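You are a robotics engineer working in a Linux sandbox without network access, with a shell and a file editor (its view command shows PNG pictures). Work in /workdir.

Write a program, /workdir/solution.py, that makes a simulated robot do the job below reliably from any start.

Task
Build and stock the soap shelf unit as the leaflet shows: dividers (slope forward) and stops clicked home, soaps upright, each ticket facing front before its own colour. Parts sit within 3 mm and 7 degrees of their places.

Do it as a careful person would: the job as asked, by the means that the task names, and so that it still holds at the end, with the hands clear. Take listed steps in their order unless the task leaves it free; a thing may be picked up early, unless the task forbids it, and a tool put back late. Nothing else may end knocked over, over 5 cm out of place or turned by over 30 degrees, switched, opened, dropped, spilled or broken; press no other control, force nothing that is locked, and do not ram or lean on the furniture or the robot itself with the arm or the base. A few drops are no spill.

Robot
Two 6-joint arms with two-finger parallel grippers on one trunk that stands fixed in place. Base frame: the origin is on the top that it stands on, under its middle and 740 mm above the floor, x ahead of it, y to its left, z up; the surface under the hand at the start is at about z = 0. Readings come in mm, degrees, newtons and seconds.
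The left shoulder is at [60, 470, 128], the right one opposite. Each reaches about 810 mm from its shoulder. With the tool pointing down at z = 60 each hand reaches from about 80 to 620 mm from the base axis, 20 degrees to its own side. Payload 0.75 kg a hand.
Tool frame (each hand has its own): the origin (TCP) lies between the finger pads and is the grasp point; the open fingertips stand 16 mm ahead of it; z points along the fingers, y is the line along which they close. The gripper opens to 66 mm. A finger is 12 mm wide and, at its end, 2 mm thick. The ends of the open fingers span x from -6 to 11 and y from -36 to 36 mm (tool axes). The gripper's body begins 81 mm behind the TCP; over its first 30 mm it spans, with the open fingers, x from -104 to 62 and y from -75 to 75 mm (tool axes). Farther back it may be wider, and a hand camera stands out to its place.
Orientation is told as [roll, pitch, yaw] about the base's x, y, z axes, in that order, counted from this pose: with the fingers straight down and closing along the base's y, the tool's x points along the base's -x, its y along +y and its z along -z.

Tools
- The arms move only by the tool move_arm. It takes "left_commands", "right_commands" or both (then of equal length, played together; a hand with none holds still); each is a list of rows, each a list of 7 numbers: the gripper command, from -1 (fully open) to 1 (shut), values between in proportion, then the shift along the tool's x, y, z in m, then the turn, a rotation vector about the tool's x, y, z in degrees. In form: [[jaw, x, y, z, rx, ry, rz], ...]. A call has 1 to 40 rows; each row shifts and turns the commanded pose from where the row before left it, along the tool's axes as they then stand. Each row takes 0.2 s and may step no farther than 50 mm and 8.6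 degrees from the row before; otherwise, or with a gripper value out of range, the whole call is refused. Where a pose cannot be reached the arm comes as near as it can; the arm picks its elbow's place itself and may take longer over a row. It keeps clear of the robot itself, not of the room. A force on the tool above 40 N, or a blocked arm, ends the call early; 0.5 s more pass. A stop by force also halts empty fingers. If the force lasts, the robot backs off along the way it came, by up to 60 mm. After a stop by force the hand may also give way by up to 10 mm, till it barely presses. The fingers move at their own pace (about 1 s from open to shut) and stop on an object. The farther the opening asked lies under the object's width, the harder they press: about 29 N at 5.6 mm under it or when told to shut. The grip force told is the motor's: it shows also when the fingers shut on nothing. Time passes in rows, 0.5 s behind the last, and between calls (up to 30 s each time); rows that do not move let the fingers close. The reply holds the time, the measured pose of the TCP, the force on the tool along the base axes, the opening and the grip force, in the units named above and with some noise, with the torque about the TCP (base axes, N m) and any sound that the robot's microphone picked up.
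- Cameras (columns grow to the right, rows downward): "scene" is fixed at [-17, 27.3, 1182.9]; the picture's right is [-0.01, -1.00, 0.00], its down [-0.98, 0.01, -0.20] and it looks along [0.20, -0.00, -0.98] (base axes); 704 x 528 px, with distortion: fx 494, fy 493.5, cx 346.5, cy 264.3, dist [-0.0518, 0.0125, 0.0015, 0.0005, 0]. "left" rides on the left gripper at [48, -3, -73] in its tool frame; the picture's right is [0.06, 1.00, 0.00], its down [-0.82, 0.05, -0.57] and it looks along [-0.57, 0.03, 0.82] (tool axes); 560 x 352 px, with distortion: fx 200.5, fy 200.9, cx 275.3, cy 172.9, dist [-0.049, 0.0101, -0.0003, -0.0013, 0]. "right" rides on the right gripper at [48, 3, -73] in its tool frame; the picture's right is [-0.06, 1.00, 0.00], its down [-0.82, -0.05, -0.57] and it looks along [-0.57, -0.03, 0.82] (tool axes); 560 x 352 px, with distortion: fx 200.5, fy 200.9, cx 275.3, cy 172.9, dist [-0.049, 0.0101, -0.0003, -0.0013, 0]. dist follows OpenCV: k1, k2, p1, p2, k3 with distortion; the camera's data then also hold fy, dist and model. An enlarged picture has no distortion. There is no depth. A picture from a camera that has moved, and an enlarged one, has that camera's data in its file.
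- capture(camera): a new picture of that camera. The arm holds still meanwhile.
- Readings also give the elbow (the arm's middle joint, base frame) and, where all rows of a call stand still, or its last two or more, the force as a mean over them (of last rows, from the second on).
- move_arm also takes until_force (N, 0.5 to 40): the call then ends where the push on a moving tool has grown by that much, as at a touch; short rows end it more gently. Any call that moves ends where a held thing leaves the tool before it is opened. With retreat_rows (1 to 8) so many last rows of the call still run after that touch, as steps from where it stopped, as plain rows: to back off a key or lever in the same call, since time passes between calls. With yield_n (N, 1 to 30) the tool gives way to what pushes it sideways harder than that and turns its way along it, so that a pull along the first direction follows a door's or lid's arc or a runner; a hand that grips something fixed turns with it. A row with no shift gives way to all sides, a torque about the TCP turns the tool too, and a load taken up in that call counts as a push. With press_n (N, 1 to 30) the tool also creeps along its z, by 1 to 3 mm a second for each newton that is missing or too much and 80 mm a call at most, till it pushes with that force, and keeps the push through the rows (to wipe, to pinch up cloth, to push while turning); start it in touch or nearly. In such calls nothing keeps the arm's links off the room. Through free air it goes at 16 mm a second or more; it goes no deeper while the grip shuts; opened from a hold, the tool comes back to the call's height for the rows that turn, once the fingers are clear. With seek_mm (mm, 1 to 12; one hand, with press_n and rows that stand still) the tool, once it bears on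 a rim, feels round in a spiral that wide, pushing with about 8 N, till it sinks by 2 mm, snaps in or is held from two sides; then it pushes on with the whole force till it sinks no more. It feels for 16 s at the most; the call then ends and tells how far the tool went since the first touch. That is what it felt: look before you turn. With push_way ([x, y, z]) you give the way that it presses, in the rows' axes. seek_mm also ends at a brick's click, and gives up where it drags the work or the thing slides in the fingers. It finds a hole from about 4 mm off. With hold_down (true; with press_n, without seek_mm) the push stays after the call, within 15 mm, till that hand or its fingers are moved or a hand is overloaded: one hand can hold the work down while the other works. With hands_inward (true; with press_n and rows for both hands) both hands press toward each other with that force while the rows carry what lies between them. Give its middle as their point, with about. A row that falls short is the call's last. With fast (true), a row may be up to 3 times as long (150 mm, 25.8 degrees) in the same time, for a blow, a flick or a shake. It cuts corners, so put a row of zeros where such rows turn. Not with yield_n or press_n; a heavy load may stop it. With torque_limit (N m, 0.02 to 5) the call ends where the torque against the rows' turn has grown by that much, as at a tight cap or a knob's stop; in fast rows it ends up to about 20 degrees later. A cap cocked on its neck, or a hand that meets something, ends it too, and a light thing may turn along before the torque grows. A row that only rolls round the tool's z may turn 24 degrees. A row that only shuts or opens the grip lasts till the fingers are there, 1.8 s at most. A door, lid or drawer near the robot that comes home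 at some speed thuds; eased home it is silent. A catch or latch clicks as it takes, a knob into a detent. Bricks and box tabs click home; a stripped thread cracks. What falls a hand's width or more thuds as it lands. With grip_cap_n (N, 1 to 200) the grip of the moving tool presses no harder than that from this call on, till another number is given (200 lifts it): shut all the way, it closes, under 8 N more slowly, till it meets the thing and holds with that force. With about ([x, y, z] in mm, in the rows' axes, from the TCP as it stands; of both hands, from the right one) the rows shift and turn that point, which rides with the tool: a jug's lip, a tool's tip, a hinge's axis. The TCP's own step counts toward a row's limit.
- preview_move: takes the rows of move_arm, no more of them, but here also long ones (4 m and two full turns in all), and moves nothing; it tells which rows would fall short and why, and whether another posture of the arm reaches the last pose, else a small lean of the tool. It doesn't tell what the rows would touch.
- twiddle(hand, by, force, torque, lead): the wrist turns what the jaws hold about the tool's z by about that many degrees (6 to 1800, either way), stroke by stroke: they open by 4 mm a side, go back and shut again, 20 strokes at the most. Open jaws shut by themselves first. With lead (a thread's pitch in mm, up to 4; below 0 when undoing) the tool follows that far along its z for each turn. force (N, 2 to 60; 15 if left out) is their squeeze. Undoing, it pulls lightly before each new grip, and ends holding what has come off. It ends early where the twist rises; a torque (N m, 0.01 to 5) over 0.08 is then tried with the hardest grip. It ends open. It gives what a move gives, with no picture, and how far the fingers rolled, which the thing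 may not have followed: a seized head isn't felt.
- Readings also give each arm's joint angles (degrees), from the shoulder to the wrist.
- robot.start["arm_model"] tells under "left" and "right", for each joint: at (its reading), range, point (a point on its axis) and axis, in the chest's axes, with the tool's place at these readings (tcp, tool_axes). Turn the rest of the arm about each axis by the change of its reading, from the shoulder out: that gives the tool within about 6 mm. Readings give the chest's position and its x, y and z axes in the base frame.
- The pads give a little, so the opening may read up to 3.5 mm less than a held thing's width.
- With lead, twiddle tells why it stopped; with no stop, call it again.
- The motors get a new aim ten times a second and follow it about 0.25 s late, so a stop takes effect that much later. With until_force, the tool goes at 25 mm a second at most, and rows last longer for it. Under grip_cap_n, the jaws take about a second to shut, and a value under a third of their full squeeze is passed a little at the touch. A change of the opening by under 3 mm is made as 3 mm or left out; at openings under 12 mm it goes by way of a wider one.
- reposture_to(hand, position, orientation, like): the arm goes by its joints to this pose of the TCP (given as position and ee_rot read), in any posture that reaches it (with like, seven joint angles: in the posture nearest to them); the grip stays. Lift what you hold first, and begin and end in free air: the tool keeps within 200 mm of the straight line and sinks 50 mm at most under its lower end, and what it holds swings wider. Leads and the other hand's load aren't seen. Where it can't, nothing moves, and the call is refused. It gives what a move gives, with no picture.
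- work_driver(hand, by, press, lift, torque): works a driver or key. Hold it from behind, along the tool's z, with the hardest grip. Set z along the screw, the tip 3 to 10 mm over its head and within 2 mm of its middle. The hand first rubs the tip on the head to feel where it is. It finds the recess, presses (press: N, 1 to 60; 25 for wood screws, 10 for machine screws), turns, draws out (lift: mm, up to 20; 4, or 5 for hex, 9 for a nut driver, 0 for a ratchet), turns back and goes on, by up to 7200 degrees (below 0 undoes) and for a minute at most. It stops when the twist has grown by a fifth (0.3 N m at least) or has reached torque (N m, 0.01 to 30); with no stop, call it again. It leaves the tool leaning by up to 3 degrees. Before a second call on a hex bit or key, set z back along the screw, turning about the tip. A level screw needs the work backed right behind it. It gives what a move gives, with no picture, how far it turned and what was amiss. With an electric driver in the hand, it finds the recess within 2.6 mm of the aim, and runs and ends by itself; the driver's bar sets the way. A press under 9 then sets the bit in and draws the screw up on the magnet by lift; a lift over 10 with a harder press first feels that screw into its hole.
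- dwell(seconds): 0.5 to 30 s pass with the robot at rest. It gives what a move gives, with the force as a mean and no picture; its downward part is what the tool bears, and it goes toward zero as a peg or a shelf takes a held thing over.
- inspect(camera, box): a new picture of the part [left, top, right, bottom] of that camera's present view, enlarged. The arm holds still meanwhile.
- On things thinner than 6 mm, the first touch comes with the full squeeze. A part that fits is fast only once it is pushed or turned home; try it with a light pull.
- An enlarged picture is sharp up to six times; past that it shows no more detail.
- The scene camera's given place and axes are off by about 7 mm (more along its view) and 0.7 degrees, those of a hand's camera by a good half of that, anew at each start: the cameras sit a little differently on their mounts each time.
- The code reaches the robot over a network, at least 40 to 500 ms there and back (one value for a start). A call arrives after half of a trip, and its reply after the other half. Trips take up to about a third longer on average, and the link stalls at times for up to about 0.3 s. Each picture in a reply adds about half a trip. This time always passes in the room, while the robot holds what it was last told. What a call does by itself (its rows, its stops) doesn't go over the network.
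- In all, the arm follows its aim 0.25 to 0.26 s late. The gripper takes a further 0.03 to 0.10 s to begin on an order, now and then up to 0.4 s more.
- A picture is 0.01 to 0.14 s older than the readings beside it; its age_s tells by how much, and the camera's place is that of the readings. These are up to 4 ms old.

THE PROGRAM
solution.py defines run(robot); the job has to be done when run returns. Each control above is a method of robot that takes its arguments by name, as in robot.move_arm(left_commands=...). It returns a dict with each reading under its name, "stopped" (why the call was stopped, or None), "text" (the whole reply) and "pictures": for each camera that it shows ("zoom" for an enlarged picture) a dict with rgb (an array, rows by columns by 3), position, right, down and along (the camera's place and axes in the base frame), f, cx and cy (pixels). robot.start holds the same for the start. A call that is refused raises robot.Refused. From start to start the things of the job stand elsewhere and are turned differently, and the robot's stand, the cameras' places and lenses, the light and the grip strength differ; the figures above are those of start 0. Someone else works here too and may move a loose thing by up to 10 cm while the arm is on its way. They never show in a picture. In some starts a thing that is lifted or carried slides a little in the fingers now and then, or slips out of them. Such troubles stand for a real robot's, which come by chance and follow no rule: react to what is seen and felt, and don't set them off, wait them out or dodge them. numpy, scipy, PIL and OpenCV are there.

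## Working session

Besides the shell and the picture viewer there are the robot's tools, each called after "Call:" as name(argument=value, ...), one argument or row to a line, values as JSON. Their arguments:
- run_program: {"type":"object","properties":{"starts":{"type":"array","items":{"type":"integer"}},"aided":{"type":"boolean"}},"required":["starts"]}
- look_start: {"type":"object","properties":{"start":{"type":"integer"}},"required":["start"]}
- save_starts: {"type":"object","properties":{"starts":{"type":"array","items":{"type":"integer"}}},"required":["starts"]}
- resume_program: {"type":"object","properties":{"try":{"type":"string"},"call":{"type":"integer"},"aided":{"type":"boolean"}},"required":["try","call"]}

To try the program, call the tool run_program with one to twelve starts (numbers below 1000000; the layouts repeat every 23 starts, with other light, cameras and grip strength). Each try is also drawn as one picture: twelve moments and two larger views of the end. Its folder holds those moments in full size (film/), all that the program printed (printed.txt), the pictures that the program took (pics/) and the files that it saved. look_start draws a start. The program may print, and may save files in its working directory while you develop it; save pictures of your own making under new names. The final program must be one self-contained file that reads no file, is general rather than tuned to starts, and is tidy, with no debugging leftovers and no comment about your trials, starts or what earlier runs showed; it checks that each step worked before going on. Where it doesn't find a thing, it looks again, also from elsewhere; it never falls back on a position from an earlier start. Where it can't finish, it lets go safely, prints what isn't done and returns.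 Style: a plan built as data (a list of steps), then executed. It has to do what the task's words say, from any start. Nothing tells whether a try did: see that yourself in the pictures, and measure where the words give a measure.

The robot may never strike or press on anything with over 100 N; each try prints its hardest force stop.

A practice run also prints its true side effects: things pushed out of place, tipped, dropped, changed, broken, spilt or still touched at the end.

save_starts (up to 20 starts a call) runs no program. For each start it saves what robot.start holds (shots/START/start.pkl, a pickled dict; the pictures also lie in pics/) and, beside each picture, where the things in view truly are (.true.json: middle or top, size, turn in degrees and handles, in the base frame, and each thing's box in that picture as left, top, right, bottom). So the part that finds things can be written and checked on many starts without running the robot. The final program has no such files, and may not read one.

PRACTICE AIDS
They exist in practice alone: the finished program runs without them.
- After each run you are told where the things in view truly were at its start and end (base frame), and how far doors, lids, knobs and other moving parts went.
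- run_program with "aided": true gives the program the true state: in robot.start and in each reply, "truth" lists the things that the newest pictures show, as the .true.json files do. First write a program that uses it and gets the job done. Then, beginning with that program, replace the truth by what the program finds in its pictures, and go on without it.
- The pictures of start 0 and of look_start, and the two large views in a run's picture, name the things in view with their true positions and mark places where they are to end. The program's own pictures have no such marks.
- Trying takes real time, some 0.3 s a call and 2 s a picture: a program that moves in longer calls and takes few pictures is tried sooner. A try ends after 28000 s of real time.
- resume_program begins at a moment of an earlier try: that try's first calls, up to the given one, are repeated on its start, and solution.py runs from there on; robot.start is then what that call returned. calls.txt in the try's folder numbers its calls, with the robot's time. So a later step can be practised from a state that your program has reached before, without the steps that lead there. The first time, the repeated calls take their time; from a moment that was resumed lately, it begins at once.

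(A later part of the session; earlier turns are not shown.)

```bash
cd /workdir && wc -l src/* && cat build.py && cat src/a_geometry.py src/b_picture.py src/c_models.py
```

```text
  125 src/a_geometry.py
  106 src/b_picture.py
  212 src/c_models.py
  157 src/d_fitting.py
  142 src/e_survey.py
  100 src/f_finding.py
  211 src/g_arm.py
  277 src/h_room.py
  186 src/i_planning.py
  241 src/j_handling.py
  189 src/k_job.py
 1946 total
import glob,sys
def build(extra=(),out='solution.py',skip=()):
    fs=[f for f in sorted(glob.glob('/workdir/src/*.py')) if not any(s in f for s in skip)]+list(extra)
    open('/workdir/'+out,'w').write('\n\n'.join(open(f).read().strip('\n')+'\n' for f in fs))
if __name__=='__main__':
    build(out='lib.py')
    build(sys.argv[1:])
import collections
import contextlib
import functools
import itertools
import math
from dataclasses import dataclass, replace

import cv2
import numpy as np
from scipy.optimize import least_squares
from scipy.spatial import ConvexHull
from scipy.spatial.transform import Rotation


# ---------------------------------------------------------------- geometry (mm, degrees)

def turn(axis, degrees):
    """Rotation matrix about the coordinate axis 0, 1 or 2."""
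    c, s = math.cos(math.radians(degrees)), math.sin(math.radians(degrees))
    i, j = (axis + 1) % 3, (axis + 2) % 3
    m = np.eye(3)
    m[i, i], m[i, j], m[j, i], m[j, j] = c, -s, s, c
    return m


def frame(position=(0, 0, 0), rotation=None):
    t = np.eye(4)
    t[:3, 3] = position
    if rotation is not None:
        t[:3, :3] = rotation
    return t


def flat(x, y, yaw=0.0, z=0.0):
    return frame((x, y, z), turn(2, yaw))


def inverse(t):
    return frame(-t[:3, :3].T @ t[:3, 3], t[:3, :3].T)


def apply(t, points):
    return np.asarray(points, float) @ t[:3, :3].T + t[:3, 3]


def twist(six):
    """Frame from a shift and a rotation vector."""
    return frame(six[:3], cv2.Rodrigues(np.radians(np.asarray(six[3:], float)))[0])


def untwist(t):
    return np.r_[t[:3, 3], Rotation.from_matrix(t[:3, :3]).as_rotvec(degrees=True)]


def shifted(t, offset):
    return frame(t[:3, 3] + offset, t[:3, :3])


def yaw_of(t):
    return math.degrees(math.atan2(t[1, 0], t[0, 0]))


def levelled(t):
    return flat(t[0, 3], t[1, 3], yaw_of(t))


def slid_on_level(old, new, point):
    """The frame that comes nearest to `new` by shifting and turning `old` on the level, about a point of its own."""
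    pivot = frame(apply(old, point))
    return pivot @ levelled(inverse(pivot) @ new @ inverse(old) @ pivot) @ inverse(pivot) @ old


def distance(a, b):
    return float(np.linalg.norm(a[:3, 3] - b[:3, 3]))


def unit(v):
    return v / np.maximum(np.linalg.norm(v, axis=-1, keepdims=True), 1e-9)


def between(a, b, share):
    step = untwist(inverse(a) @ b)
    return a @ twist(step * share)


DOWN = np.diag([-1.0, 1.0, -1.0])


# ---------------------------------------------------------------- arm kinematics

UPPER_ARM = np.array([60.0, 0.0, 300.0])
FOREARM = 300.0
HAND = 200.0
JOINT_AXES = (2, 1, 1, 2, 1, 2)
JOINT_LOW = np.array([-172.0, -100.0, 4.0, -172.0, -102.0, -172.0])
JOINT_HIGH = np.array([172.0, 68.0, 174.0, 172.0, 123.0, 172.0])


def chain(shoulder, q):
    """Tool frame, joint points and joint axes for the joint angles q."""
    links = (None, UPPER_ARM, (0, 0, FOREARM), None, (0, 0, HAND), None)
    rotation, point = np.eye(3), np.array(shoulder, float)
    points, axes = [], []
    for axis, angle, link in zip(JOINT_AXES, q, links):
        points.append(point)
        axes.append(rotation[:, axis])
        rotation = rotation @ turn(axis, angle)
        if link is not None:
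            point = point + rotation @ link
    return frame(point, rotation), np.array(points), np.array(axes)


def joints_for(shoulder, tool):
    """Joint angles (elbow up, wrist unflipped) of a tool frame; out of reach, the elbow is straight."""
    wrist = tool[:3, 3] - HAND * tool[:3, 2] - shoulder
    upper, span = np.linalg.norm(UPPER_ARM), np.linalg.norm(wrist)
    bend = (span ** 2 - upper ** 2 - FOREARM ** 2) / (2 * upper * FOREARM)
    bend = math.acos(np.clip(bend, -1, 1))
    crook = math.atan2(UPPER_ARM[0], UPPER_ARM[2])
    lean = math.atan2(math.hypot(wrist[0], wrist[1]), wrist[2])
    lean -= math.atan2(FOREARM * math.sin(bend), upper + FOREARM * math.cos(bend))
    q = np.degrees([math.atan2(wrist[1], wrist[0]), lean - crook, bend + crook])
    m = (turn(2, q[0]) @ turn(1, q[1] + q[2])).T @ tool[:3, :3]
    hand = (math.atan2(m[1, 2], m[0, 2]), math.acos(np.clip(m[2, 2], -1, 1)), math.atan2(m[2, 1], -m[2, 0]))
    return np.r_[q, np.degrees(hand)]
# ---------------------------------------------------------------- pictures

class Picture:
    """A picture with its lens and its camera's frame as read."""

    def __init__(self, data):
        self.rgb = np.ascontiguousarray(data["rgb"], dtype=np.uint8)
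        axes = np.array([data["right"], data["down"], data["along"]], float).T
        self.pose = frame(data["position"], Rotation.from_matrix(axes).as_matrix())
        self.focal = np.array([data["f"], data.get("fy", data["f"])], float)
        self.centre = np.array([data["cx"], data["cy"]], float)
        self.lens = np.array(data.get("dist", np.zeros(5)), float)
        self.size = np.array(self.rgb.shape[1::-1])
        self.tones = tones_of(self.rgb)

    def project(self, points):
        """Pixels of points given in the camera's frame."""
        depth = np.maximum(points[..., 2], 1e-3)
        x, y = np.clip(points[..., 0] / depth, -3, 3), np.clip(points[..., 1] / depth, -3, 3)
        k1, k2, p1, p2, k3 = self.lens
        r = x * x + y * y
        swell = 1 + r * (k1 + r * (k2 + r * k3))
        bent = (x * swell + 2 * p1 * x * y + p2 * (r + 2 * x * x), y * swell + 2 * p2 * x * y + p1 * (r + 2 * y * y))
        return np.stack(bent, -1) * self.focal + self.centre

    def rays(self, pixels):
        """Directions, in the camera's frame, of pixels."""
        pixels = np.asarray(pixels, float)
        rays = np.concatenate([(pixels - self.centre) / self.focal, np.ones(pixels.shape[:-1] + (1,))], -1)
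        for _ in range(8 if self.lens.any() else 0):
            rays[..., :2] += (pixels - self.project(rays)) / self.focal
        return rays

    def holds(self, pixels, margin=2.0):
        return np.all((pixels >= margin) & (pixels <= self.size - 1 - margin), -1)

    def likeness(self):
        """For each colour, how surely each pixel has it (0 to 1), with the camera's cast taken out."""
        warm, green = (self.tones[..., i] / (self.tones[..., 0] + 5) for i in (1, 2))
        grey = (np.abs(warm) < 0.35) & (np.abs(green) < 0.12)
        if grey.mean() > 0.1:
            warm, green = warm - np.median(warm[grey]), green - np.median(green[grey])
        level = 1 - ramp(np.abs(green), 0.1, 0.2)
        return {"green": ramp(green - 0.3 * np.abs(warm), 0.05, 0.2), "pink": ramp(-green - 0.12 * np.abs(warm), 0.04, 0.14),
                "orange": ramp(warm, 0.3, 0.6) * level, "wood": ramp(warm, 0.15, 0.35) * level}

    def sample(self, pixels, image=None):
        """Values of an image (the tones by default) at pixels of any array shape."""
        image = self.tones if image is None else image
        spots = np.asarray(pixels, np.float32).reshape(-1, 2)
        padded = np.zeros((-(-len(spots) // 512) * 512 or 512, 2), np.float32)
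        padded[:len(spots)] = spots
        found = cv2.remap(image, padded.reshape(-1, 512, 2), None, cv2.INTER_LINEAR, borderMode=cv2.BORDER_REPLICATE)
        return found.reshape((-1,) + image.shape[2:])[:len(spots)].reshape(np.shape(pixels)[:-1] + image.shape[2:])


def ramp(values, zero, one):
    return np.clip((values - zero) / (one - zero), 0, 1).astype(np.float32)


def tones_of(rgb):
    """Brightness and two colour channels: warm and green."""
    r, g, b = np.moveaxis(rgb.astype(np.float32) + 4, -1, 0)
    return np.dstack([(r + g + b) / 3, r - b, g - (r + b) / 2])


@dataclass
class Grid:
    """A level grid of cells in some frame: rows run along x, columns along y."""
    low: tuple
    high: tuple
    step: float

    def points(self, z):
        x, y = (np.arange(a, b + 1e-6, self.step) for a, b in zip(self.low, self.high))
        x, y = np.meshgrid(x, y, indexing="ij")
        return np.dstack([x, y, np.full_like(x, z)])

    def place(self, row, column):
        return self.low[0] + row * self.step, self.low[1] + column * self.step


def from_above(picture, camera, grid, z, image=None):
    """The picture laid on a level plane, and the cells that it covers."""
    points = apply(inverse(camera), grid.points(z))
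    pixels = picture.project(points)
    return picture.sample(pixels, image), picture.holds(pixels) & (points[..., 2] > 10)


def best_match(image, grid, pattern, yaws, reach, within=np.inf):
    """Score and level frame at which a pattern (a function of x, y) agrees best with a laid-out image."""
    half = int(reach / grid.step)
    offsets = np.arange(-half, half + 1) * grid.step
    x, y = np.meshgrid(offsets, offsets, indexing="ij")
    padded = cv2.copyMakeBorder(image.astype(np.float32), half, half, half, half, cv2.BORDER_CONSTANT, value=0)
    outside = np.linalg.norm(grid.points(0.0), axis=-1) > within
    best = (-np.inf, None)
    for yaw in yaws:
        c, s = math.cos(math.radians(yaw)), math.sin(math.radians(yaw))
        scores = cv2.matchTemplate(padded, pattern(c * x + s * y, c * y - s * x).astype(np.float32), cv2.TM_CCORR)
        scores[outside] = -np.inf
        row, column = np.unravel_index(np.argmax(scores), scores.shape)
        if scores[row, column] > best[0]:
            best = (float(scores[row, column]), flat(*grid.place(row, column), yaw))
    return best
# ---------------------------------------------------------------- shapes of the things

# Rough tones (log brightness against the table, warm, green) of each material's top and side.
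TONES = {
    "table": ((0.0, -0.1, 0.0), (0.0, -0.1, 0.0)),
    "base": ((0.0, -0.15, 0.0), (-0.9, 0.1, 0.2)),
    "slot": ((-1.5, -0.1, 0.0), (-1.5, -0.1, 0.0)),
    "wood": ((0.15, 0.65, 0.0), (-0.5, 0.7, 0.0)),
    "white": ((0.75, 0.0, 0.0), (0.0, 0.15, 0.0)),
    "grey": ((0.5, -0.1, 0.0), (-0.25, 0.1, 0.0)),
    "dark": ((-0.35, -0.1, 0.0), (-1.0, 0.1, 0.0)),
    "green": ((0.2, 0.1, 0.55), (-0.6, 0.15, 0.8)),
    "pink": ((0.5, 0.35, -0.4), (-0.25, 0.45, -0.55)),
    "orange": ((0.4, 1.05, 0.0), (-0.35, 1.4, -0.05)),
    "black": ((-1.3, 0.0, 0.0), (-1.3, 0.0, 0.0)),
    "unsure": ((-2.0, 0.0, 0.0), (-2.0, 0.0, 0.0)),
}
TONE_INDEX = {name: 2 * i for i, name in enumerate(TONES)}
COLOURS = ("green", "pink", "orange")
CHAMFER = 1.2


def contrast_between(one, other):
    """How the tones rise across an edge between two (material, face). Coloured things are told by colour alone."""
    a, b = (math.exp(TONES[name][face][0]) * np.r_[1, TONES[name][face][1:]] for name, face in (one, other))
    rise = (a - b) / (a[0] + b[0]) * (2, 3, 3)
    if one[0] == other[0]:
        return unit(rise) * (one[0] in ("base", "wood"))
    if one[0] in COLOURS or other[0] in COLOURS:
        return 1.3 * unit(np.r_[0, a[1:] / a[0] - b[1:] / b[0]])
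    return unit(rise) * (np.linalg.norm(rise) > 0.3)


FACES = list(itertools.product(TONES, (0, 1)))
CONTRASTS = np.array([[contrast_between(one, other) for other in FACES] for one in FACES], np.float32)


class Solid:
    """A convex body with its faces, and points along its edges."""

    def __init__(self, corners, material, slots=(), spacing=1.5, edges=True):
        self.corners = np.array(corners, float)
        self.slots = np.array(slots, float).reshape(-1, 4)
        self.planes = np.unique(np.round(ConvexHull(self.corners).equations, 6) + 0.0, axis=0)
        self.tones = TONE_INDEX[material] + (self.planes[:, 2] < 0.5)
        on = np.abs(self.corners @ self.planes[:, :3].T + self.planes[:, 3]) < 1e-2
        count = len(self.corners) if edges else 0
        lines = [(self.corners[i], self.corners[j]) for i in range(count) for j in range(i) if (on[i] & on[j]).sum() > 1]
        self.directions = np.unique(np.round([unit(b - a) for a, b in lines], 3).reshape(-1, 3), axis=0)
        top = self.corners[:, 2].max()
        for x, y, half_x, half_y in self.slots:
            for wider in (0, CHAMFER):
                rim = [np.array([x + i * (half_x + wider), y + j * (half_y + wider), top - CHAMFER + wider])
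                       for i, j in ((1, 1), (1, -1), (-1, -1), (-1, 1))]
                lines += [(rim[i], rim[i - 1]) for i in range(4)]
        points, ways, numbers = [np.zeros((0, 3))], [np.zeros((0, 3))], [np.zeros(0, int)]
        for number, (a, b) in enumerate(lines):
            count = max(2, int(np.linalg.norm(b - a) / spacing))
            points.append(a + (b - a) * ((np.arange(count) + 0.5) / count)[:, None])
            ways.append(np.tile(unit(b - a), (count, 1)))
            numbers.append(np.full(count, number))
        self.points, self.ways, self.lines = (np.concatenate(part) for part in (points, ways, numbers))

    def hit(self, origin, rays):
        """Ray lengths to the surface (inf on a miss) and the tones found there."""
        slope = rays @ self.planes[:, :3].T
        slope[np.abs(slope) < 1e-9] = 1e-9
        length = -(self.planes[:, :3] @ origin + self.planes[:, 3]) / slope
        entry = np.where(slope < 0, length, -np.inf)
        face, near = entry.argmax(1), entry.max(1)
        near = np.where((near < np.where(slope > 0, length, np.inf).min(1)) & (near > 0), near, np.inf)
        tones = self.tones[face]
        if len(self.slots):
            deeper = near + CHAMFER / np.maximum(-rays[:, 2], 1e-3)
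            entered = self.in_slot(origin + rays * np.minimum(near, 1e6)[:, None], CHAMFER)
            sunk = entered & self.in_slot(origin + rays * np.minimum(deeper, 1e6)[:, None], 0)
            near, tones = np.where(entered, deeper, near), np.where(sunk, TONE_INDEX["slot"], tones)
        return near, tones

    def in_slot(self, points, wider):
        return np.all(np.abs(points[:, None, :2] - self.slots[:, :2]) < self.slots[:, 2:] + wider, -1).any(1)


def block(xs, ys, zs, material, **options):
    return Solid([(x, y, z) for x in xs for y in ys for z in zs], material, **options)


@dataclass(frozen=True, eq=False)
class Shape:
    """A part's body. Its frame lies in the middle of its foot: x across its faces, z up."""
    kind: str
    material: str
    solids: tuple
    thickness: float
    length: float
    height: float

    @property
    def clicks(self):
        return self.kind not in ("ticket", "soap")

    @property
    def middle(self):
        return np.array([0.0, 0.0, self.height / 2])


def plate_shape(kind, material, thickness, length, height, *extras):
    body = block((-thickness / 2, thickness / 2), (-length / 2, length / 2), (0, height), material)
    return Shape(kind, material, (body,) + extras, thickness, length, height)


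DIVIDER_OUTLINE = ((-50, 0), (50, 0), (50, 30), (14, 58), (-46, 58), (-50, 54))
DIVIDER = Shape("divider", "white", (Solid([(x, y, z) for x in (-2, 2) for y, z in DIVIDER_OUTLINE], "white"),), 4, 100, 58)
FRONT_STOP = plate_shape("front stop", "grey", 4, 48, 34)
RIB = Solid([(x, y, z) for y in (-1.5, 1.5) for x, z in ((2, 10), (16, 10), (2, 40))], "dark")
BACK_STOP = plate_shape("back stop", "dark", 4, 36, 60, RIB)
TICKETS = {colour: plate_shape("ticket", colour, 3, 48, 34) for colour in COLOURS}
SOAP_BANDS = tuple(block(xs, (-26.6, 26.6), (0.3, 16), "white") for xs in ((-13.35, -13.1), (13.1, 13.35)))
SOAPS = {colour: Shape("soap", colour, (block((-13.3, 13.3), (-26.7, 26.7), (0.2, 83.7), colour),) + SOAP_BANDS, 27, 54, 84)
         for colour in COLOURS}

TABLE = block((-3000, 3000), (-3000, 3000), (-50, 0), "table", edges=False)

# The base's frame lies on the table under its middle, x toward its back, y to the left.
DECK = 18.0
SLOT_FLOOR = 9.0
LANES = (64.0, 0.0, -64.0)
DIVIDER_YS = (96.0, 32.0, -32.0, -96.0)
DIVIDER_X, BACK_STOP_X, FRONT_STOP_X, TICKET_X = 9.1, 33.2, -28.0, -57.1
RIM = 0.3
BASE_SLOTS = [(DIVIDER_X, y, 50 + RIM, 2 + RIM) for y in DIVIDER_YS] + [
    (x, y, shape.thickness / 2 + RIM, shape.length / 2 + RIM) for y in LANES
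    for x, shape in ((BACK_STOP_X, BACK_STOP), (FRONT_STOP_X, FRONT_STOP), (TICKET_X, TICKETS["green"]))]
BASE = block((-72, 72), (-112, 112), (0, DECK), "base", slots=BASE_SLOTS)

# The rack's frame lies on the table under its middle ticket, x toward the dividers.
RACK_TOP, RACK_FLOOR = 14.0, 6.0
RACK = block((-17, 255), (-98, 98), (0, RACK_TOP), "wood", spacing=2.5)
RACK_DIVIDER_XS = (130.0, 166.0, 202.0, 238.0)
RACK_FRONT_STOP_X, RACK_BACK_STOP_X = 40.0, 80.0


def wedge(material, *sections, **options):
    """Convex body through rectangles (z, xs, ys)."""
    return Solid([(x, y, z) for z, xs, ys in sections for x in xs for y in ys], material, **options)


# The hand in the tool's frame: one finger with the grip shut, and the body behind the fingers.
TIP = 16.0
FINGER_END, FINGER_WAIST = (TIP, (-1.1, 9.1), (0, 1.4)), (-24, (-14.8, 17.2), (3.9, 19.5))
FINGER_ROOT = wedge("unsure", (-22, (-15, 18), (3.7, 20)), (-50, (-27, 28), (6.5, 37)), (-81, (-27, 28), (9, 42)), spacing=4)
FINGER_SEEN = (wedge("black", FINGER_END, FINGER_WAIST, spacing=1.0), FINGER_ROOT)
FINGER = (wedge("unsure", (TIP, (-6, 10), (-0.4, 2.2)), (-24, (-16, 18), (3.3, 20.3)), spacing=3), FINGER_ROOT)
HAND_BODY = (block((-45, 62), (-75, 75), (-220, -81), "unsure", spacing=50),
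             block((-104, -45), (-30, 30), (-150, -81), "unsure", spacing=50),
             block((34, 62), (-16, 16), (-81, -66), "unsure", spacing=50))
PINCH = np.array([3.0, 0.0, 12.0])


def fingers(opening, solids=FINGER):
    """Both fingers as (solid, frame in the tool)."""
    sides = frame((0, opening / 2, 0)), frame((0, -opening / 2, 0), np.diag([1.0, -1.0, 1.0]))
    return [(solid, side) for side in sides for solid in solids]


def hand(opening):
    return fingers(opening) + [(solid, np.eye(4)) for solid in HAND_BODY]


def placed(shape, pose):
    return [(solid, pose) for solid in shape.solids]


def moved(t, bodies):
    return [(solid, t @ pose) for solid, pose in bodies]


def gap(body, other):
    """The widest gap between two convex bodies along any axis that could part them."""
    (a, b), t = (body[0], other[0]), inverse(other[1]) @ body[1]
    crossed = np.cross((a.directions @ t[:3, :3].T)[:, None], b.directions).reshape(-1, 3)
    axes = np.vstack([a.planes[:, :3] @ t[:3, :3].T, b.planes[:, :3], unit(crossed[np.abs(crossed).max(1) > 0.05])])
    first, second = apply(t, a.corners) @ axes.T, b.corners @ axes.T
    return np.maximum(first.min(0) - second.max(0), second.min(0) - first.max(0)).max()


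class Obstacles:
    """Bodies to keep clear of."""

    def __init__(self, bodies):
        self.bodies = bodies
        corners = [apply(pose, solid.corners) for solid, pose in bodies]
        self.low, self.high = np.array([c.min(0) for c in corners]), np.array([c.max(0) for c in corners])

    def clearance(self, bodies, enough):
        """The least gap to some moving bodies, or `enough` where it is wider."""
        for solid, pose in bodies:
            corners = apply(pose, solid.corners)
            apart = np.maximum(self.low - corners.max(0), corners.min(0) - self.high).max(1)
            for index in np.flatnonzero(apart < enough):
                enough = min(enough, gap((solid, pose), self.bodies[index]))
        return enough


def cast(rays, bodies):
    """Lengths and tones of what the camera's rays meet first among bodies in the camera's frame."""
    nearest, tones = np.full(len(rays), np.inf), np.zeros(len(rays), int)
    for solid, pose in bodies:
        length, tone = solid.hit(-pose[:3, 3] @ pose[:3, :3], rays @ pose[:3, :3])
        closer = length < nearest
        nearest[closer], tones[closer] = length[closer], tone[closer]
    return nearest, tones
```

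```bash
cd /workdir && cat src/d_fitting.py src/e_survey.py src/f_finding.py
```

```text
# ---------------------------------------------------------------- fitting shapes to a picture

@dataclass
class Edges:
    """Points on a model's edges that a picture should show; a contrast of zero means either way."""
    points: np.ndarray
    ways: np.ndarray
    lines: np.ndarray
    contrast: np.ndarray
    outline: np.ndarray


@dataclass
class Fit:
    """A model's frame in the camera, what the picture tells of it, and how many of its edge points were seen:
    their number, their share, and their share among those that would move if the frame were wrong."""
    pose: np.ndarray
    information: np.ndarray
    seen: int = 0
    share: float = 0.0
    proof: float = 0.0


def normals_of(picture, pose, points, ways):
    pixels = picture.project(apply(pose, points))
    along = unit(picture.project(apply(pose, points + 0.2 * ways)) - pixels)
    return pixels, np.stack([-along[:, 1], along[:, 0]], 1)


def visible_edges(picture, pose, model, scenery, screens):
    """The model's edge points in view. Scenery (model's frame) and screens (camera's) only hide."""
    points = np.concatenate([apply(t, solid.points) for solid, t in model])
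    ways = np.concatenate([solid.ways @ t[:3, :3].T for solid, t in model])
    lines = np.concatenate([solid.lines + 200 * i for i, (solid, _) in enumerate(model)])
    seen = apply(pose, points)
    pixels, normals = normals_of(picture, pose, points, ways)
    keep = (seen[:, 2] > 20) & picture.holds(pixels, 4) & (np.abs(np.sum(unit(seen) * (ways @ pose[:3, :3].T), 1)) < 0.97)
    points, ways, lines, seen, pixels, normals = (a[keep] for a in (points, ways, lines, seen, pixels, normals))
    bodies = moved(pose, model + scenery) + screens
    distance = np.linalg.norm(seen, axis=1)
    keep = cast(unit(seen), bodies)[0] > distance - 0.3
    points, ways, lines, seen, pixels, normals = (a[keep] for a in (points, ways, lines, seen, pixels, normals))
    side = normals * (0.25 * picture.focal[0] / seen[:, 2])[:, None]
    (one, ahead), (other, behind) = (cast(unit(picture.rays(pixels + s)), bodies) for s in (side, -side))
    outline = np.maximum(one, other) > np.minimum(one, other) + 4
    keep = (ahead != behind) & (np.maximum(ahead, behind) < TONE_INDEX["unsure"])
    return Edges(points[keep], ways[keep], lines[keep], CONTRASTS[ahead, behind][keep], outline[keep])


def edge_responses(picture, pose, edges, reach):
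    """For each point, how well the picture shows its edge at offsets along its normal."""
    pixels, normals = normals_of(picture, pose, edges.points, edges.ways)
    offsets = np.arange(-math.ceil(reach) - 1.5, math.ceil(reach) + 1.6, 0.5)
    spots = pixels[:, None] + normals[:, None] * offsets[:, None]
    along = np.stack([normals[:, 1], -normals[:, 0]], 1)[:, None]
    profile = sum(picture.sample(spots + k * along) for k in (-1, 0, 1)) / 3
    profile = (profile[:, :-2] + profile[:, 1:-1] + profile[:, 2:]) / 3
    ahead, behind = profile[:, 4:], profile[:, :-4]
    light = cv2.blur(profile[..., 0], (31, 1), borderType=cv2.BORDER_REPLICATE)
    rise = (ahead - behind) / (light[:, 2:-2, None] + 3)
    rise = np.where(edges.contrast.any(1)[:, None], np.einsum("noc,nc->no", rise, edges.contrast),
                    np.linalg.norm(rise, axis=2))
    return pixels, normals, offsets[3:-3], rise * picture.holds(spots[:, 3:-3], 1.5)


def edge_peaks(offsets, rise, reach):
    """Offset and strength of the best edge on each normal; near ones count for more."""
    peak = (rise[:, 1:-1] >= rise[:, :-2]) & (rise[:, 1:-1] > rise[:, 2:])
    worth = np.sqrt(np.clip(rise[:, 1:-1], 0, 0.6)) * peak * np.exp(-0.5 * (offsets[1:-1] / reach) ** 2)
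    best, row = worth.argmax(1), np.arange(len(rise))
    before, at, after = rise[row, best], rise[row, best + 1], rise[row, best + 2]
    fine = 0.25 * (before - after) / np.minimum(before - 2 * at + after, -1e-6)
    return offsets[best + 1] + np.clip(fine, -0.25, 0.25), np.where(worth[row, best] > 0, at, 0.0)


def edge_slopes(picture, pose, points, normals):
    """Pixels that each point moves along its normal per mm and degree of the model."""
    seen = apply(pose, points)
    pixels = picture.project(seen)
    slope = np.stack([np.sum((picture.project(seen + 0.01 * pose[:3, i]) - pixels) * normals, 1) for i in range(3)], 1) * 100
    return np.hstack([slope, np.radians(np.cross(points, slope))])


def line_shares(edges):
    """The points of one edge err together, so a long edge counts for less than its length."""
    return 1 / (1 + np.bincount(edges.lines)[edges.lines] / 4)


def search_edges(picture, pose, edges, doubt):
    """The frame, among those that the doubt allows along its three loosest ways, in which most edges are shown."""
    if len(edges.points) < 6:
        return pose
    shares, root = line_shares(edges) * np.where(edges.outline, 1, 0.25), np.linalg.cholesky(doubt)
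    slopes = edge_slopes(picture, pose, edges.points, normals_of(picture, pose, edges.points, edges.ways)[1])
    ways = root @ np.linalg.svd(slopes @ root * np.sqrt(shares)[:, None], full_matrices=False)[2][:3].T
    moves = slopes @ ways
    widest = 2.5 * np.abs(moves).max(0)
    counts = np.clip(widest / 1.2, 1, 13).astype(int)
    trials = np.stack(np.meshgrid(*(np.linspace(-2.5, 2.5, 2 * count + 1) for count in counts)), -1).reshape(-1, 3)
    _, _, offsets, rise = edge_responses(picture, pose, edges, min(widest.sum(), 90))
    worth = np.sqrt(np.clip(rise - 0.03, 0, 0.5)).astype(np.float32)
    worth = cv2.dilate(worth, np.ones((1, 2 * int((widest / counts).max() / 1.5) + 1))) * (shares / shares.sum())[:, None]
    scores = -0.004 * np.sum(trials ** 2, 1)
    for row, move in zip(worth, moves):
        scores += row.take(np.rint(2 * (trials @ move - offsets[0])).astype(int), mode="clip")
    return pose @ twist(ways @ trials[np.argmax(scores)])


def fit_edges(picture, guess, doubt, model, scenery=(), screens=(), reaches=(4, 3, 2, 1.5), start=None):
    """Fit a model's frame in the camera to the picture; doubt is the covariance of the guess."""
    pose, prior = start, np.linalg.inv(doubt)
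    if start is None:
        pose = search_edges(picture, guess, visible_edges(picture, guess, model, list(scenery), list(screens)), doubt)
        reaches = np.multiply(reaches, max(1.0, picture.focal[0] / np.linalg.norm(guess[:3, 3]) / 2.5))
    for round_, reach in enumerate(reaches):
        if round_ % 2 == 0:
            edges = visible_edges(picture, pose, model, list(scenery), list(screens))
        if len(edges.points) < 6:
            return Fit(guess, np.zeros((6, 6)))
        pixels, normals, offsets, rise = edge_responses(picture, pose, edges, reach)
        found, strength = edge_peaks(offsets, rise, reach)
        slopes = edge_slopes(picture, pose, edges.points, normals)
        blur = 0.25 + 0.1 * picture.focal[0] / apply(pose, edges.points)[:, 2]
        trust = np.clip((strength - 0.04) / 0.2, 0, 1) / blur ** 2 * line_shares(edges)
        off, step = untwist(inverse(guess) @ pose), np.zeros(6)
        for scale in (reach, reach, reach / 1.5, reach / 2, reach / 2):
            miss = found - slopes @ step
            weight = trust / (1 + (miss / (scale * np.maximum(blur / 0.5, 1))) ** 2) ** 2
            information = slopes.T @ (slopes * weight[:, None])
            step = np.linalg.solve(information + prior, slopes.T @ (weight * found) - prior @ off)
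        pose = pose @ twist(step)
        good = (np.abs(found - slopes @ step) < 2.5 * blur) & (strength > 0.08)
    plain = 0.2 + edges.contrast.any(1)
    telling = plain * line_shares(edges) * np.sqrt(np.sum(slopes @ doubt * slopes, 1))
    return Fit(pose, information, int(good.sum()), np.average(good, weights=plain), np.average(good, weights=telling))


def reaches_for(picture, guess, doubt):
    """How many pixels to search on each side of an edge, round by round."""
    reach = np.clip(3 * math.sqrt(np.trace(doubt[:3, :3])) * picture.focal[0] / np.linalg.norm(guess[:3, 3]), 4, 20)
    return (reach, reach, reach / 1.5, reach / 2, 3, 2, 1.5, 1.5) if reach > 5 else (4, 3, 2, 1.5)


def spread(shift, angle):
    """Covariance of a frame from the spreads of its three shifts and three turns."""
    return np.diag(np.r_[np.broadcast_to(shift, 3), np.broadcast_to(angle, 3)].astype(float) ** 2)


def adjoint(t):
    """Matrix that carries a small motion (mm, degrees) of frame t into the frame that t is given in."""
    r = t[:3, :3]
    return np.block([[r, np.radians(np.cross(t[:3, 3], r.T).T)], [np.zeros((3, 3)), r]])


def carried(doubt, t):
    a = adjoint(t)
    return a @ doubt @ a.T
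# ---------------------------------------------------------------- calibration of arms and cameras

SIDES = ("left", "right")


def tool_reading(reply, side):
    rotation = Rotation.from_euler("xyz", reply[side + "_ee_rot"], degrees=True).as_matrix()
    return frame(reply[side + "_position"], rotation @ DOWN)


def gravity_torques(shoulder, q):
    """Rough load on each joint from the arm's own weight, in N m."""
    tool, points, axes = chain(shoulder, q)
    masses = ((1, (points[1] + points[2]) / 2, 0.8), (2, 0.6 * points[2] + 0.4 * points[3], 0.8),
              (5, points[4] + 70 * tool[:3, 2], 1.0))
    torques = np.zeros(6)
    for last, centre, kilograms in masses:
        lever = (centre - points) / 1000
        torques[:last + 1] += (9.81 * kilograms * (axes[:, 1] * lever[:, 0] - axes[:, 0] * lever[:, 1]))[:last + 1]
    return torques


class Survey:
    """Joint offsets, camera mounts and fixture frames, estimated together from all fits so far."""

    ARM_SPREAD = [1.5, 1.5, 1.5, 4, 3, 3] + [1e-3, 0.1, 0.15, 0.3, 0.3, 1e-3] + [3, 3, 4, 0.4, 0.4, 0.4]
    UNMODELLED = spread(0.3, 0.1)
    FIRST = {"left": 0, "right": 18, "scene": 36, "base": 42, "rack": 45}

    def __init__(self, start):
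        chest = np.array(start["chest position"], float)
        self.shoulders = {side: chest + start["arm_model"][side]["point"][1] for side in SIDES}
        self.mounts = {side: inverse(tool_reading(start, side)) @ Picture(start["pictures"][side]).pose for side in SIDES}
        self.doubt = np.diag(np.square(2 * self.ARM_SPREAD + [6, 6, 9, 0.6, 0.6, 0.6] + 6 * [1]))
        self.values = np.zeros(len(self.doubt))
        self.fixtures = set()
        self.fold()

    def fold(self):
        """Let the estimate as it stands replace the sightings behind it."""
        self.anchor, self.firmness, self.sightings = self.values.copy(), np.linalg.inv(self.doubt), []

    def loosen(self, name, shift, angle):
        """Allow for a fixture having moved."""
        own = self.FIRST[name] + np.arange(3)
        self.doubt[own, own] += np.square([shift, shift, angle])
        self.fold()

    def set_fixture(self, name, pose):
        self.fixtures.add(name)
        self.values[self.FIRST[name]:][:3] = pose[0, 3], pose[1, 3], yaw_of(pose)
        self.loosen(name, 25.0, 4.0)

    def state(self):
        return self.values.copy(), self.doubt.copy(), set(self.fixtures)

    def restore(self, state):
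        self.values, self.doubt, self.fixtures = state
        self.fold()

    def fixture(self, name):
        return flat(*self.values[self.FIRST[name]:][:3])

    def true_joints(self, side, q):
        own = self.values[self.FIRST[side]:]
        return q + own[:6] + own[6:12] * gravity_torques(self.shoulders[side], q)

    def tool(self, side, q):
        """Where the tool truly is when the joints read q."""
        return chain(self.shoulders[side], self.true_joints(side, q))[0]

    def joints(self, side, tool):
        """The joint readings at which the tool truly is at this frame."""
        true = joints_for(self.shoulders[side], tool)
        return 2 * true - self.true_joints(side, true)

    def mount(self, side):
        first = self.FIRST[side]
        return self.mounts[side] @ twist(self.values[first + 12:first + 18])

    def stance(self, camera, picture):
        """What the readings say of a picture's camera: its frame, or its arm's joints and their loads."""
        if camera == "scene":
            return picture.pose
        q = joints_for(self.shoulders[camera], picture.pose @ inverse(self.mounts[camera]))
        return q, gravity_torques(self.shoulders[camera], q)

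    def viewpoint(self, camera, stance):
        """A camera's true frame, and how each estimated value moves it."""
        first, slopes = self.FIRST[camera], np.zeros((6, len(self.values)))
        if camera == "scene":
            pose = stance @ twist(self.values[first:first + 6])
            slopes[:, first:first + 6] = adjoint(pose)
            return pose, slopes
        q, load = stance
        own = self.values[first:]
        tool, points, axes = chain(self.shoulders[camera], q + own[:6] + own[6:12] * load)
        pose = tool @ self.mount(camera)
        screws = np.vstack([np.radians(np.cross(points, axes)).T, axes.T])
        slopes[:, first:first + 18] = np.hstack([screws, screws * load, adjoint(pose)])
        return pose, slopes

    def camera(self, camera, picture):
        return self.viewpoint(camera, self.stance(camera, picture))[0]

    def expected(self, camera, stance, name):
        """The frame of a fixture (or of the fingers) in the camera, and its slopes."""
        if name == "fingers":
            first, slopes = self.FIRST[camera], np.zeros((6, len(self.values)))
            slopes[:, first + 12:first + 18] = -adjoint(self.mount(camera))
            return inverse(self.mount(camera)), slopes
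        pose, slopes = self.viewpoint(camera, stance)
        standing, first = self.fixture(name), self.FIRST[name]
        slopes = -adjoint(inverse(standing)) @ slopes
        slopes[:2, first:first + 2], slopes[5, first + 2] = standing[:2, :2].T, 1
        return inverse(pose) @ standing, slopes

    def predict(self, camera, picture, name):
        """The frame in the camera at which to look for a fixture (or the fingers), and its doubt."""
        pose, slopes = self.expected(camera, self.stance(camera, picture), name)
        return pose, slopes @ self.doubt @ slopes.T + self.UNMODELLED

    def add(self, camera, picture, name, fit):
        if len(self.sightings) >= 20:
            self.fold()
        floor = spread(0.15, 0.2) if name == "fingers" else self.UNMODELLED
        weight = np.linalg.solve(np.eye(6) + fit.information @ floor / 2, fit.information / 2)
        self.sightings.append((camera, self.stance(camera, picture), name, inverse(fit.pose), weight))
        self.solve(robust=False)
        self.solve(robust=True)

    def solve(self, robust):
        matrix, pull = self.firmness.copy(), self.firmness @ (self.anchor - self.values)
        for camera, stance, name, seen, weight in self.sightings:
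            pose, slopes = self.expected(camera, stance, name)
            miss = untwist(seen @ pose)
            if robust:
                weight = weight / (1 + miss @ weight @ miss / 30)
            matrix += slopes.T @ weight @ slopes
            pull -= slopes.T @ weight @ miss
        self.doubt = np.linalg.inv(matrix)
        self.values = self.values + self.doubt @ pull
# ---------------------------------------------------------------- finding things roughly

BENCH = Grid((-40, -640), (640, 560), 2.0)

# A soap stands, lies on its face or lies on its side.
RESTS = [[flat(0, 0, yaw, z) @ frame(rotation=lie) for yaw in range(0, yaws, 10)]
         for lie, z, yaws in ((np.eye(3), 0, 180), (turn(1, 90), 13.5, 360), (turn(0, 90), 27, 360))]


def contrast_pattern(inside, around):
    return inside / inside.sum() - around / around.sum()


def slot_pattern(x, y):
    slots = np.any([(abs(x - a) < w + 0.5) & (abs(y - b) < n + 0.5) for a, b, w, n in BASE.slots], 0)
    return contrast_pattern(slots, (abs(x) < 70) & (abs(y) < 110) & ~slots)


def board_pattern(x, y):
    (x0, y0), (x1, y1) = RACK.corners.min(0)[:2], RACK.corners.max(0)[:2]
    outside = np.maximum(np.maximum(x0 - x, x - x1), np.maximum(y0 - y, y - y1))
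    return contrast_pattern((outside < 0) & (outside > -25), (outside > 0) & (outside < 20))


def find_base(picture, camera, grid, yaws, within=np.inf, screens=()):
    """Score and frame of the base's pattern of dark slots."""
    light, covered = from_above(picture, camera, grid, DECK, picture.tones[..., 0])
    rays = unit(apply(inverse(camera), grid.points(DECK))).reshape(-1, 3)
    covered &= np.isinf(cast(rays, screens)[0]).reshape(covered.shape)
    light = np.log(np.where(covered, light, np.median(light))).astype(np.float32)
    dark = np.clip(cv2.morphologyEx(light, cv2.MORPH_BLACKHAT, np.ones((7, 7))), 0, 0.6)
    return best_match(dark * covered, grid, slot_pattern, yaws, 135, within)


def find_rack(picture, camera):
    """Score and frame of a wooden board of the rack's size."""
    grid = Grid(BENCH.low, BENCH.high, 4.0)
    wood, covered = from_above(picture, camera, grid, RACK_TOP, picture.likeness["wood"])
    return best_match(wood * covered, grid, board_pattern, np.arange(-30, 31, 2), 300)


def outline(picture, pose, solid):
    """Corner pixels of a convex body's outline; pose is its frame in the camera."""
    return cv2.convexHull(picture.project(apply(pose, solid.corners)).astype(np.float32))[:, 0]


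def filled(polygon, size):
    mask = np.zeros(size[::-1], np.uint8)
    return cv2.fillConvexPoly(mask, np.round(polygon * 16).astype(np.int32), 1, shift=4).astype(np.float32)


def point_at(picture, camera, pixel, z):
    """The point at height z that a pixel shows."""
    ray = camera[:3, :3] @ picture.rays(pixel)
    return camera[:3, 3] + ray * (z - camera[2, 3]) / min(ray[2], -1e-3)


def match_soap(picture, camera, image, pixel, shape, rests):
    """Gain, fill and frame of the rest, near a pixel, in which a soap's coloured part covers most of an image."""
    best = (-np.inf, 0.0, None)
    for rest in rests:
        middle = apply(rest, shape.middle)
        pose = inverse(camera) @ shifted(rest, point_at(picture, camera, pixel, middle[2]) - middle)
        polygon = outline(picture, pose, shape.solids[0])
        corner, size = np.floor(polygon.min(0)), np.ceil(np.ptp(polygon, axis=0)).astype(int) + 2
        if size.max() > picture.size.max():
            continue
        pattern, room = filled(polygon - corner, size), int(size.max() * 0.4)
        for band in shape.solids[1:]:
            if band.corners[0, 0] * inverse(pose)[0, 3] > band.corners[0, 0] ** 2:
                pattern *= 1 - filled(outline(picture, pose, band) - corner, size)
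        window = cv2.warpAffine(2 * image - 1, np.c_[np.eye(2), room - corner], tuple(size + 2 * room), borderValue=-0.3)
        _, gain, _, spot = cv2.minMaxLoc(cv2.matchTemplate(window, pattern, cv2.TM_CCORR))
        if gain > best[0]:
            place = point_at(picture, camera, pixel + np.subtract(spot, room), middle[2])
            best = (gain, (gain / max(pattern.sum(), 1) + 1) / 2, shifted(rest, place - middle))
    return best


def soap_patches(picture, camera, image, shape):
    """For each patch of a colour that a soap would fill, its best frame in each way of resting."""
    image, untried, found = image.copy(), image.copy(), []
    for _ in range(8):
        _, strength, _, spot = cv2.minMaxLoc(cv2.blur(untried, (9, 9)))
        if strength < 0.55:
            break
        cv2.circle(untried, spot, 8, 0, -1)
        _, _, pose = match_soap(picture, camera, image, np.array(spot, float), shape, RESTS[0][::3] + RESTS[1][:18:3])
        if pose is None:
            continue
        pixel = picture.project(apply(inverse(camera) @ pose, shape.middle))
        matches = [match for rests in RESTS if (match := match_soap(picture, camera, image, pixel, shape, rests))[2] is not None]
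        _, fill, pose = max(matches, key=lambda match: match[0], default=(0, 0, pose))
        polygon = outline(picture, inverse(camera) @ pose, shape.solids[0])
        inside, near, far = (filled(polygon.mean(0) + (polygon - polygon.mean(0)) * k, picture.size) for k in (1, 1.2, 1.6))
        untried *= 1 - near
        if fill > 0.62 and np.sum(image * (far - near)) < 0.4 * np.sum(far - near):
            found.append([pose for _, _, pose in matches])
            image *= 1 - inside
    return found
```

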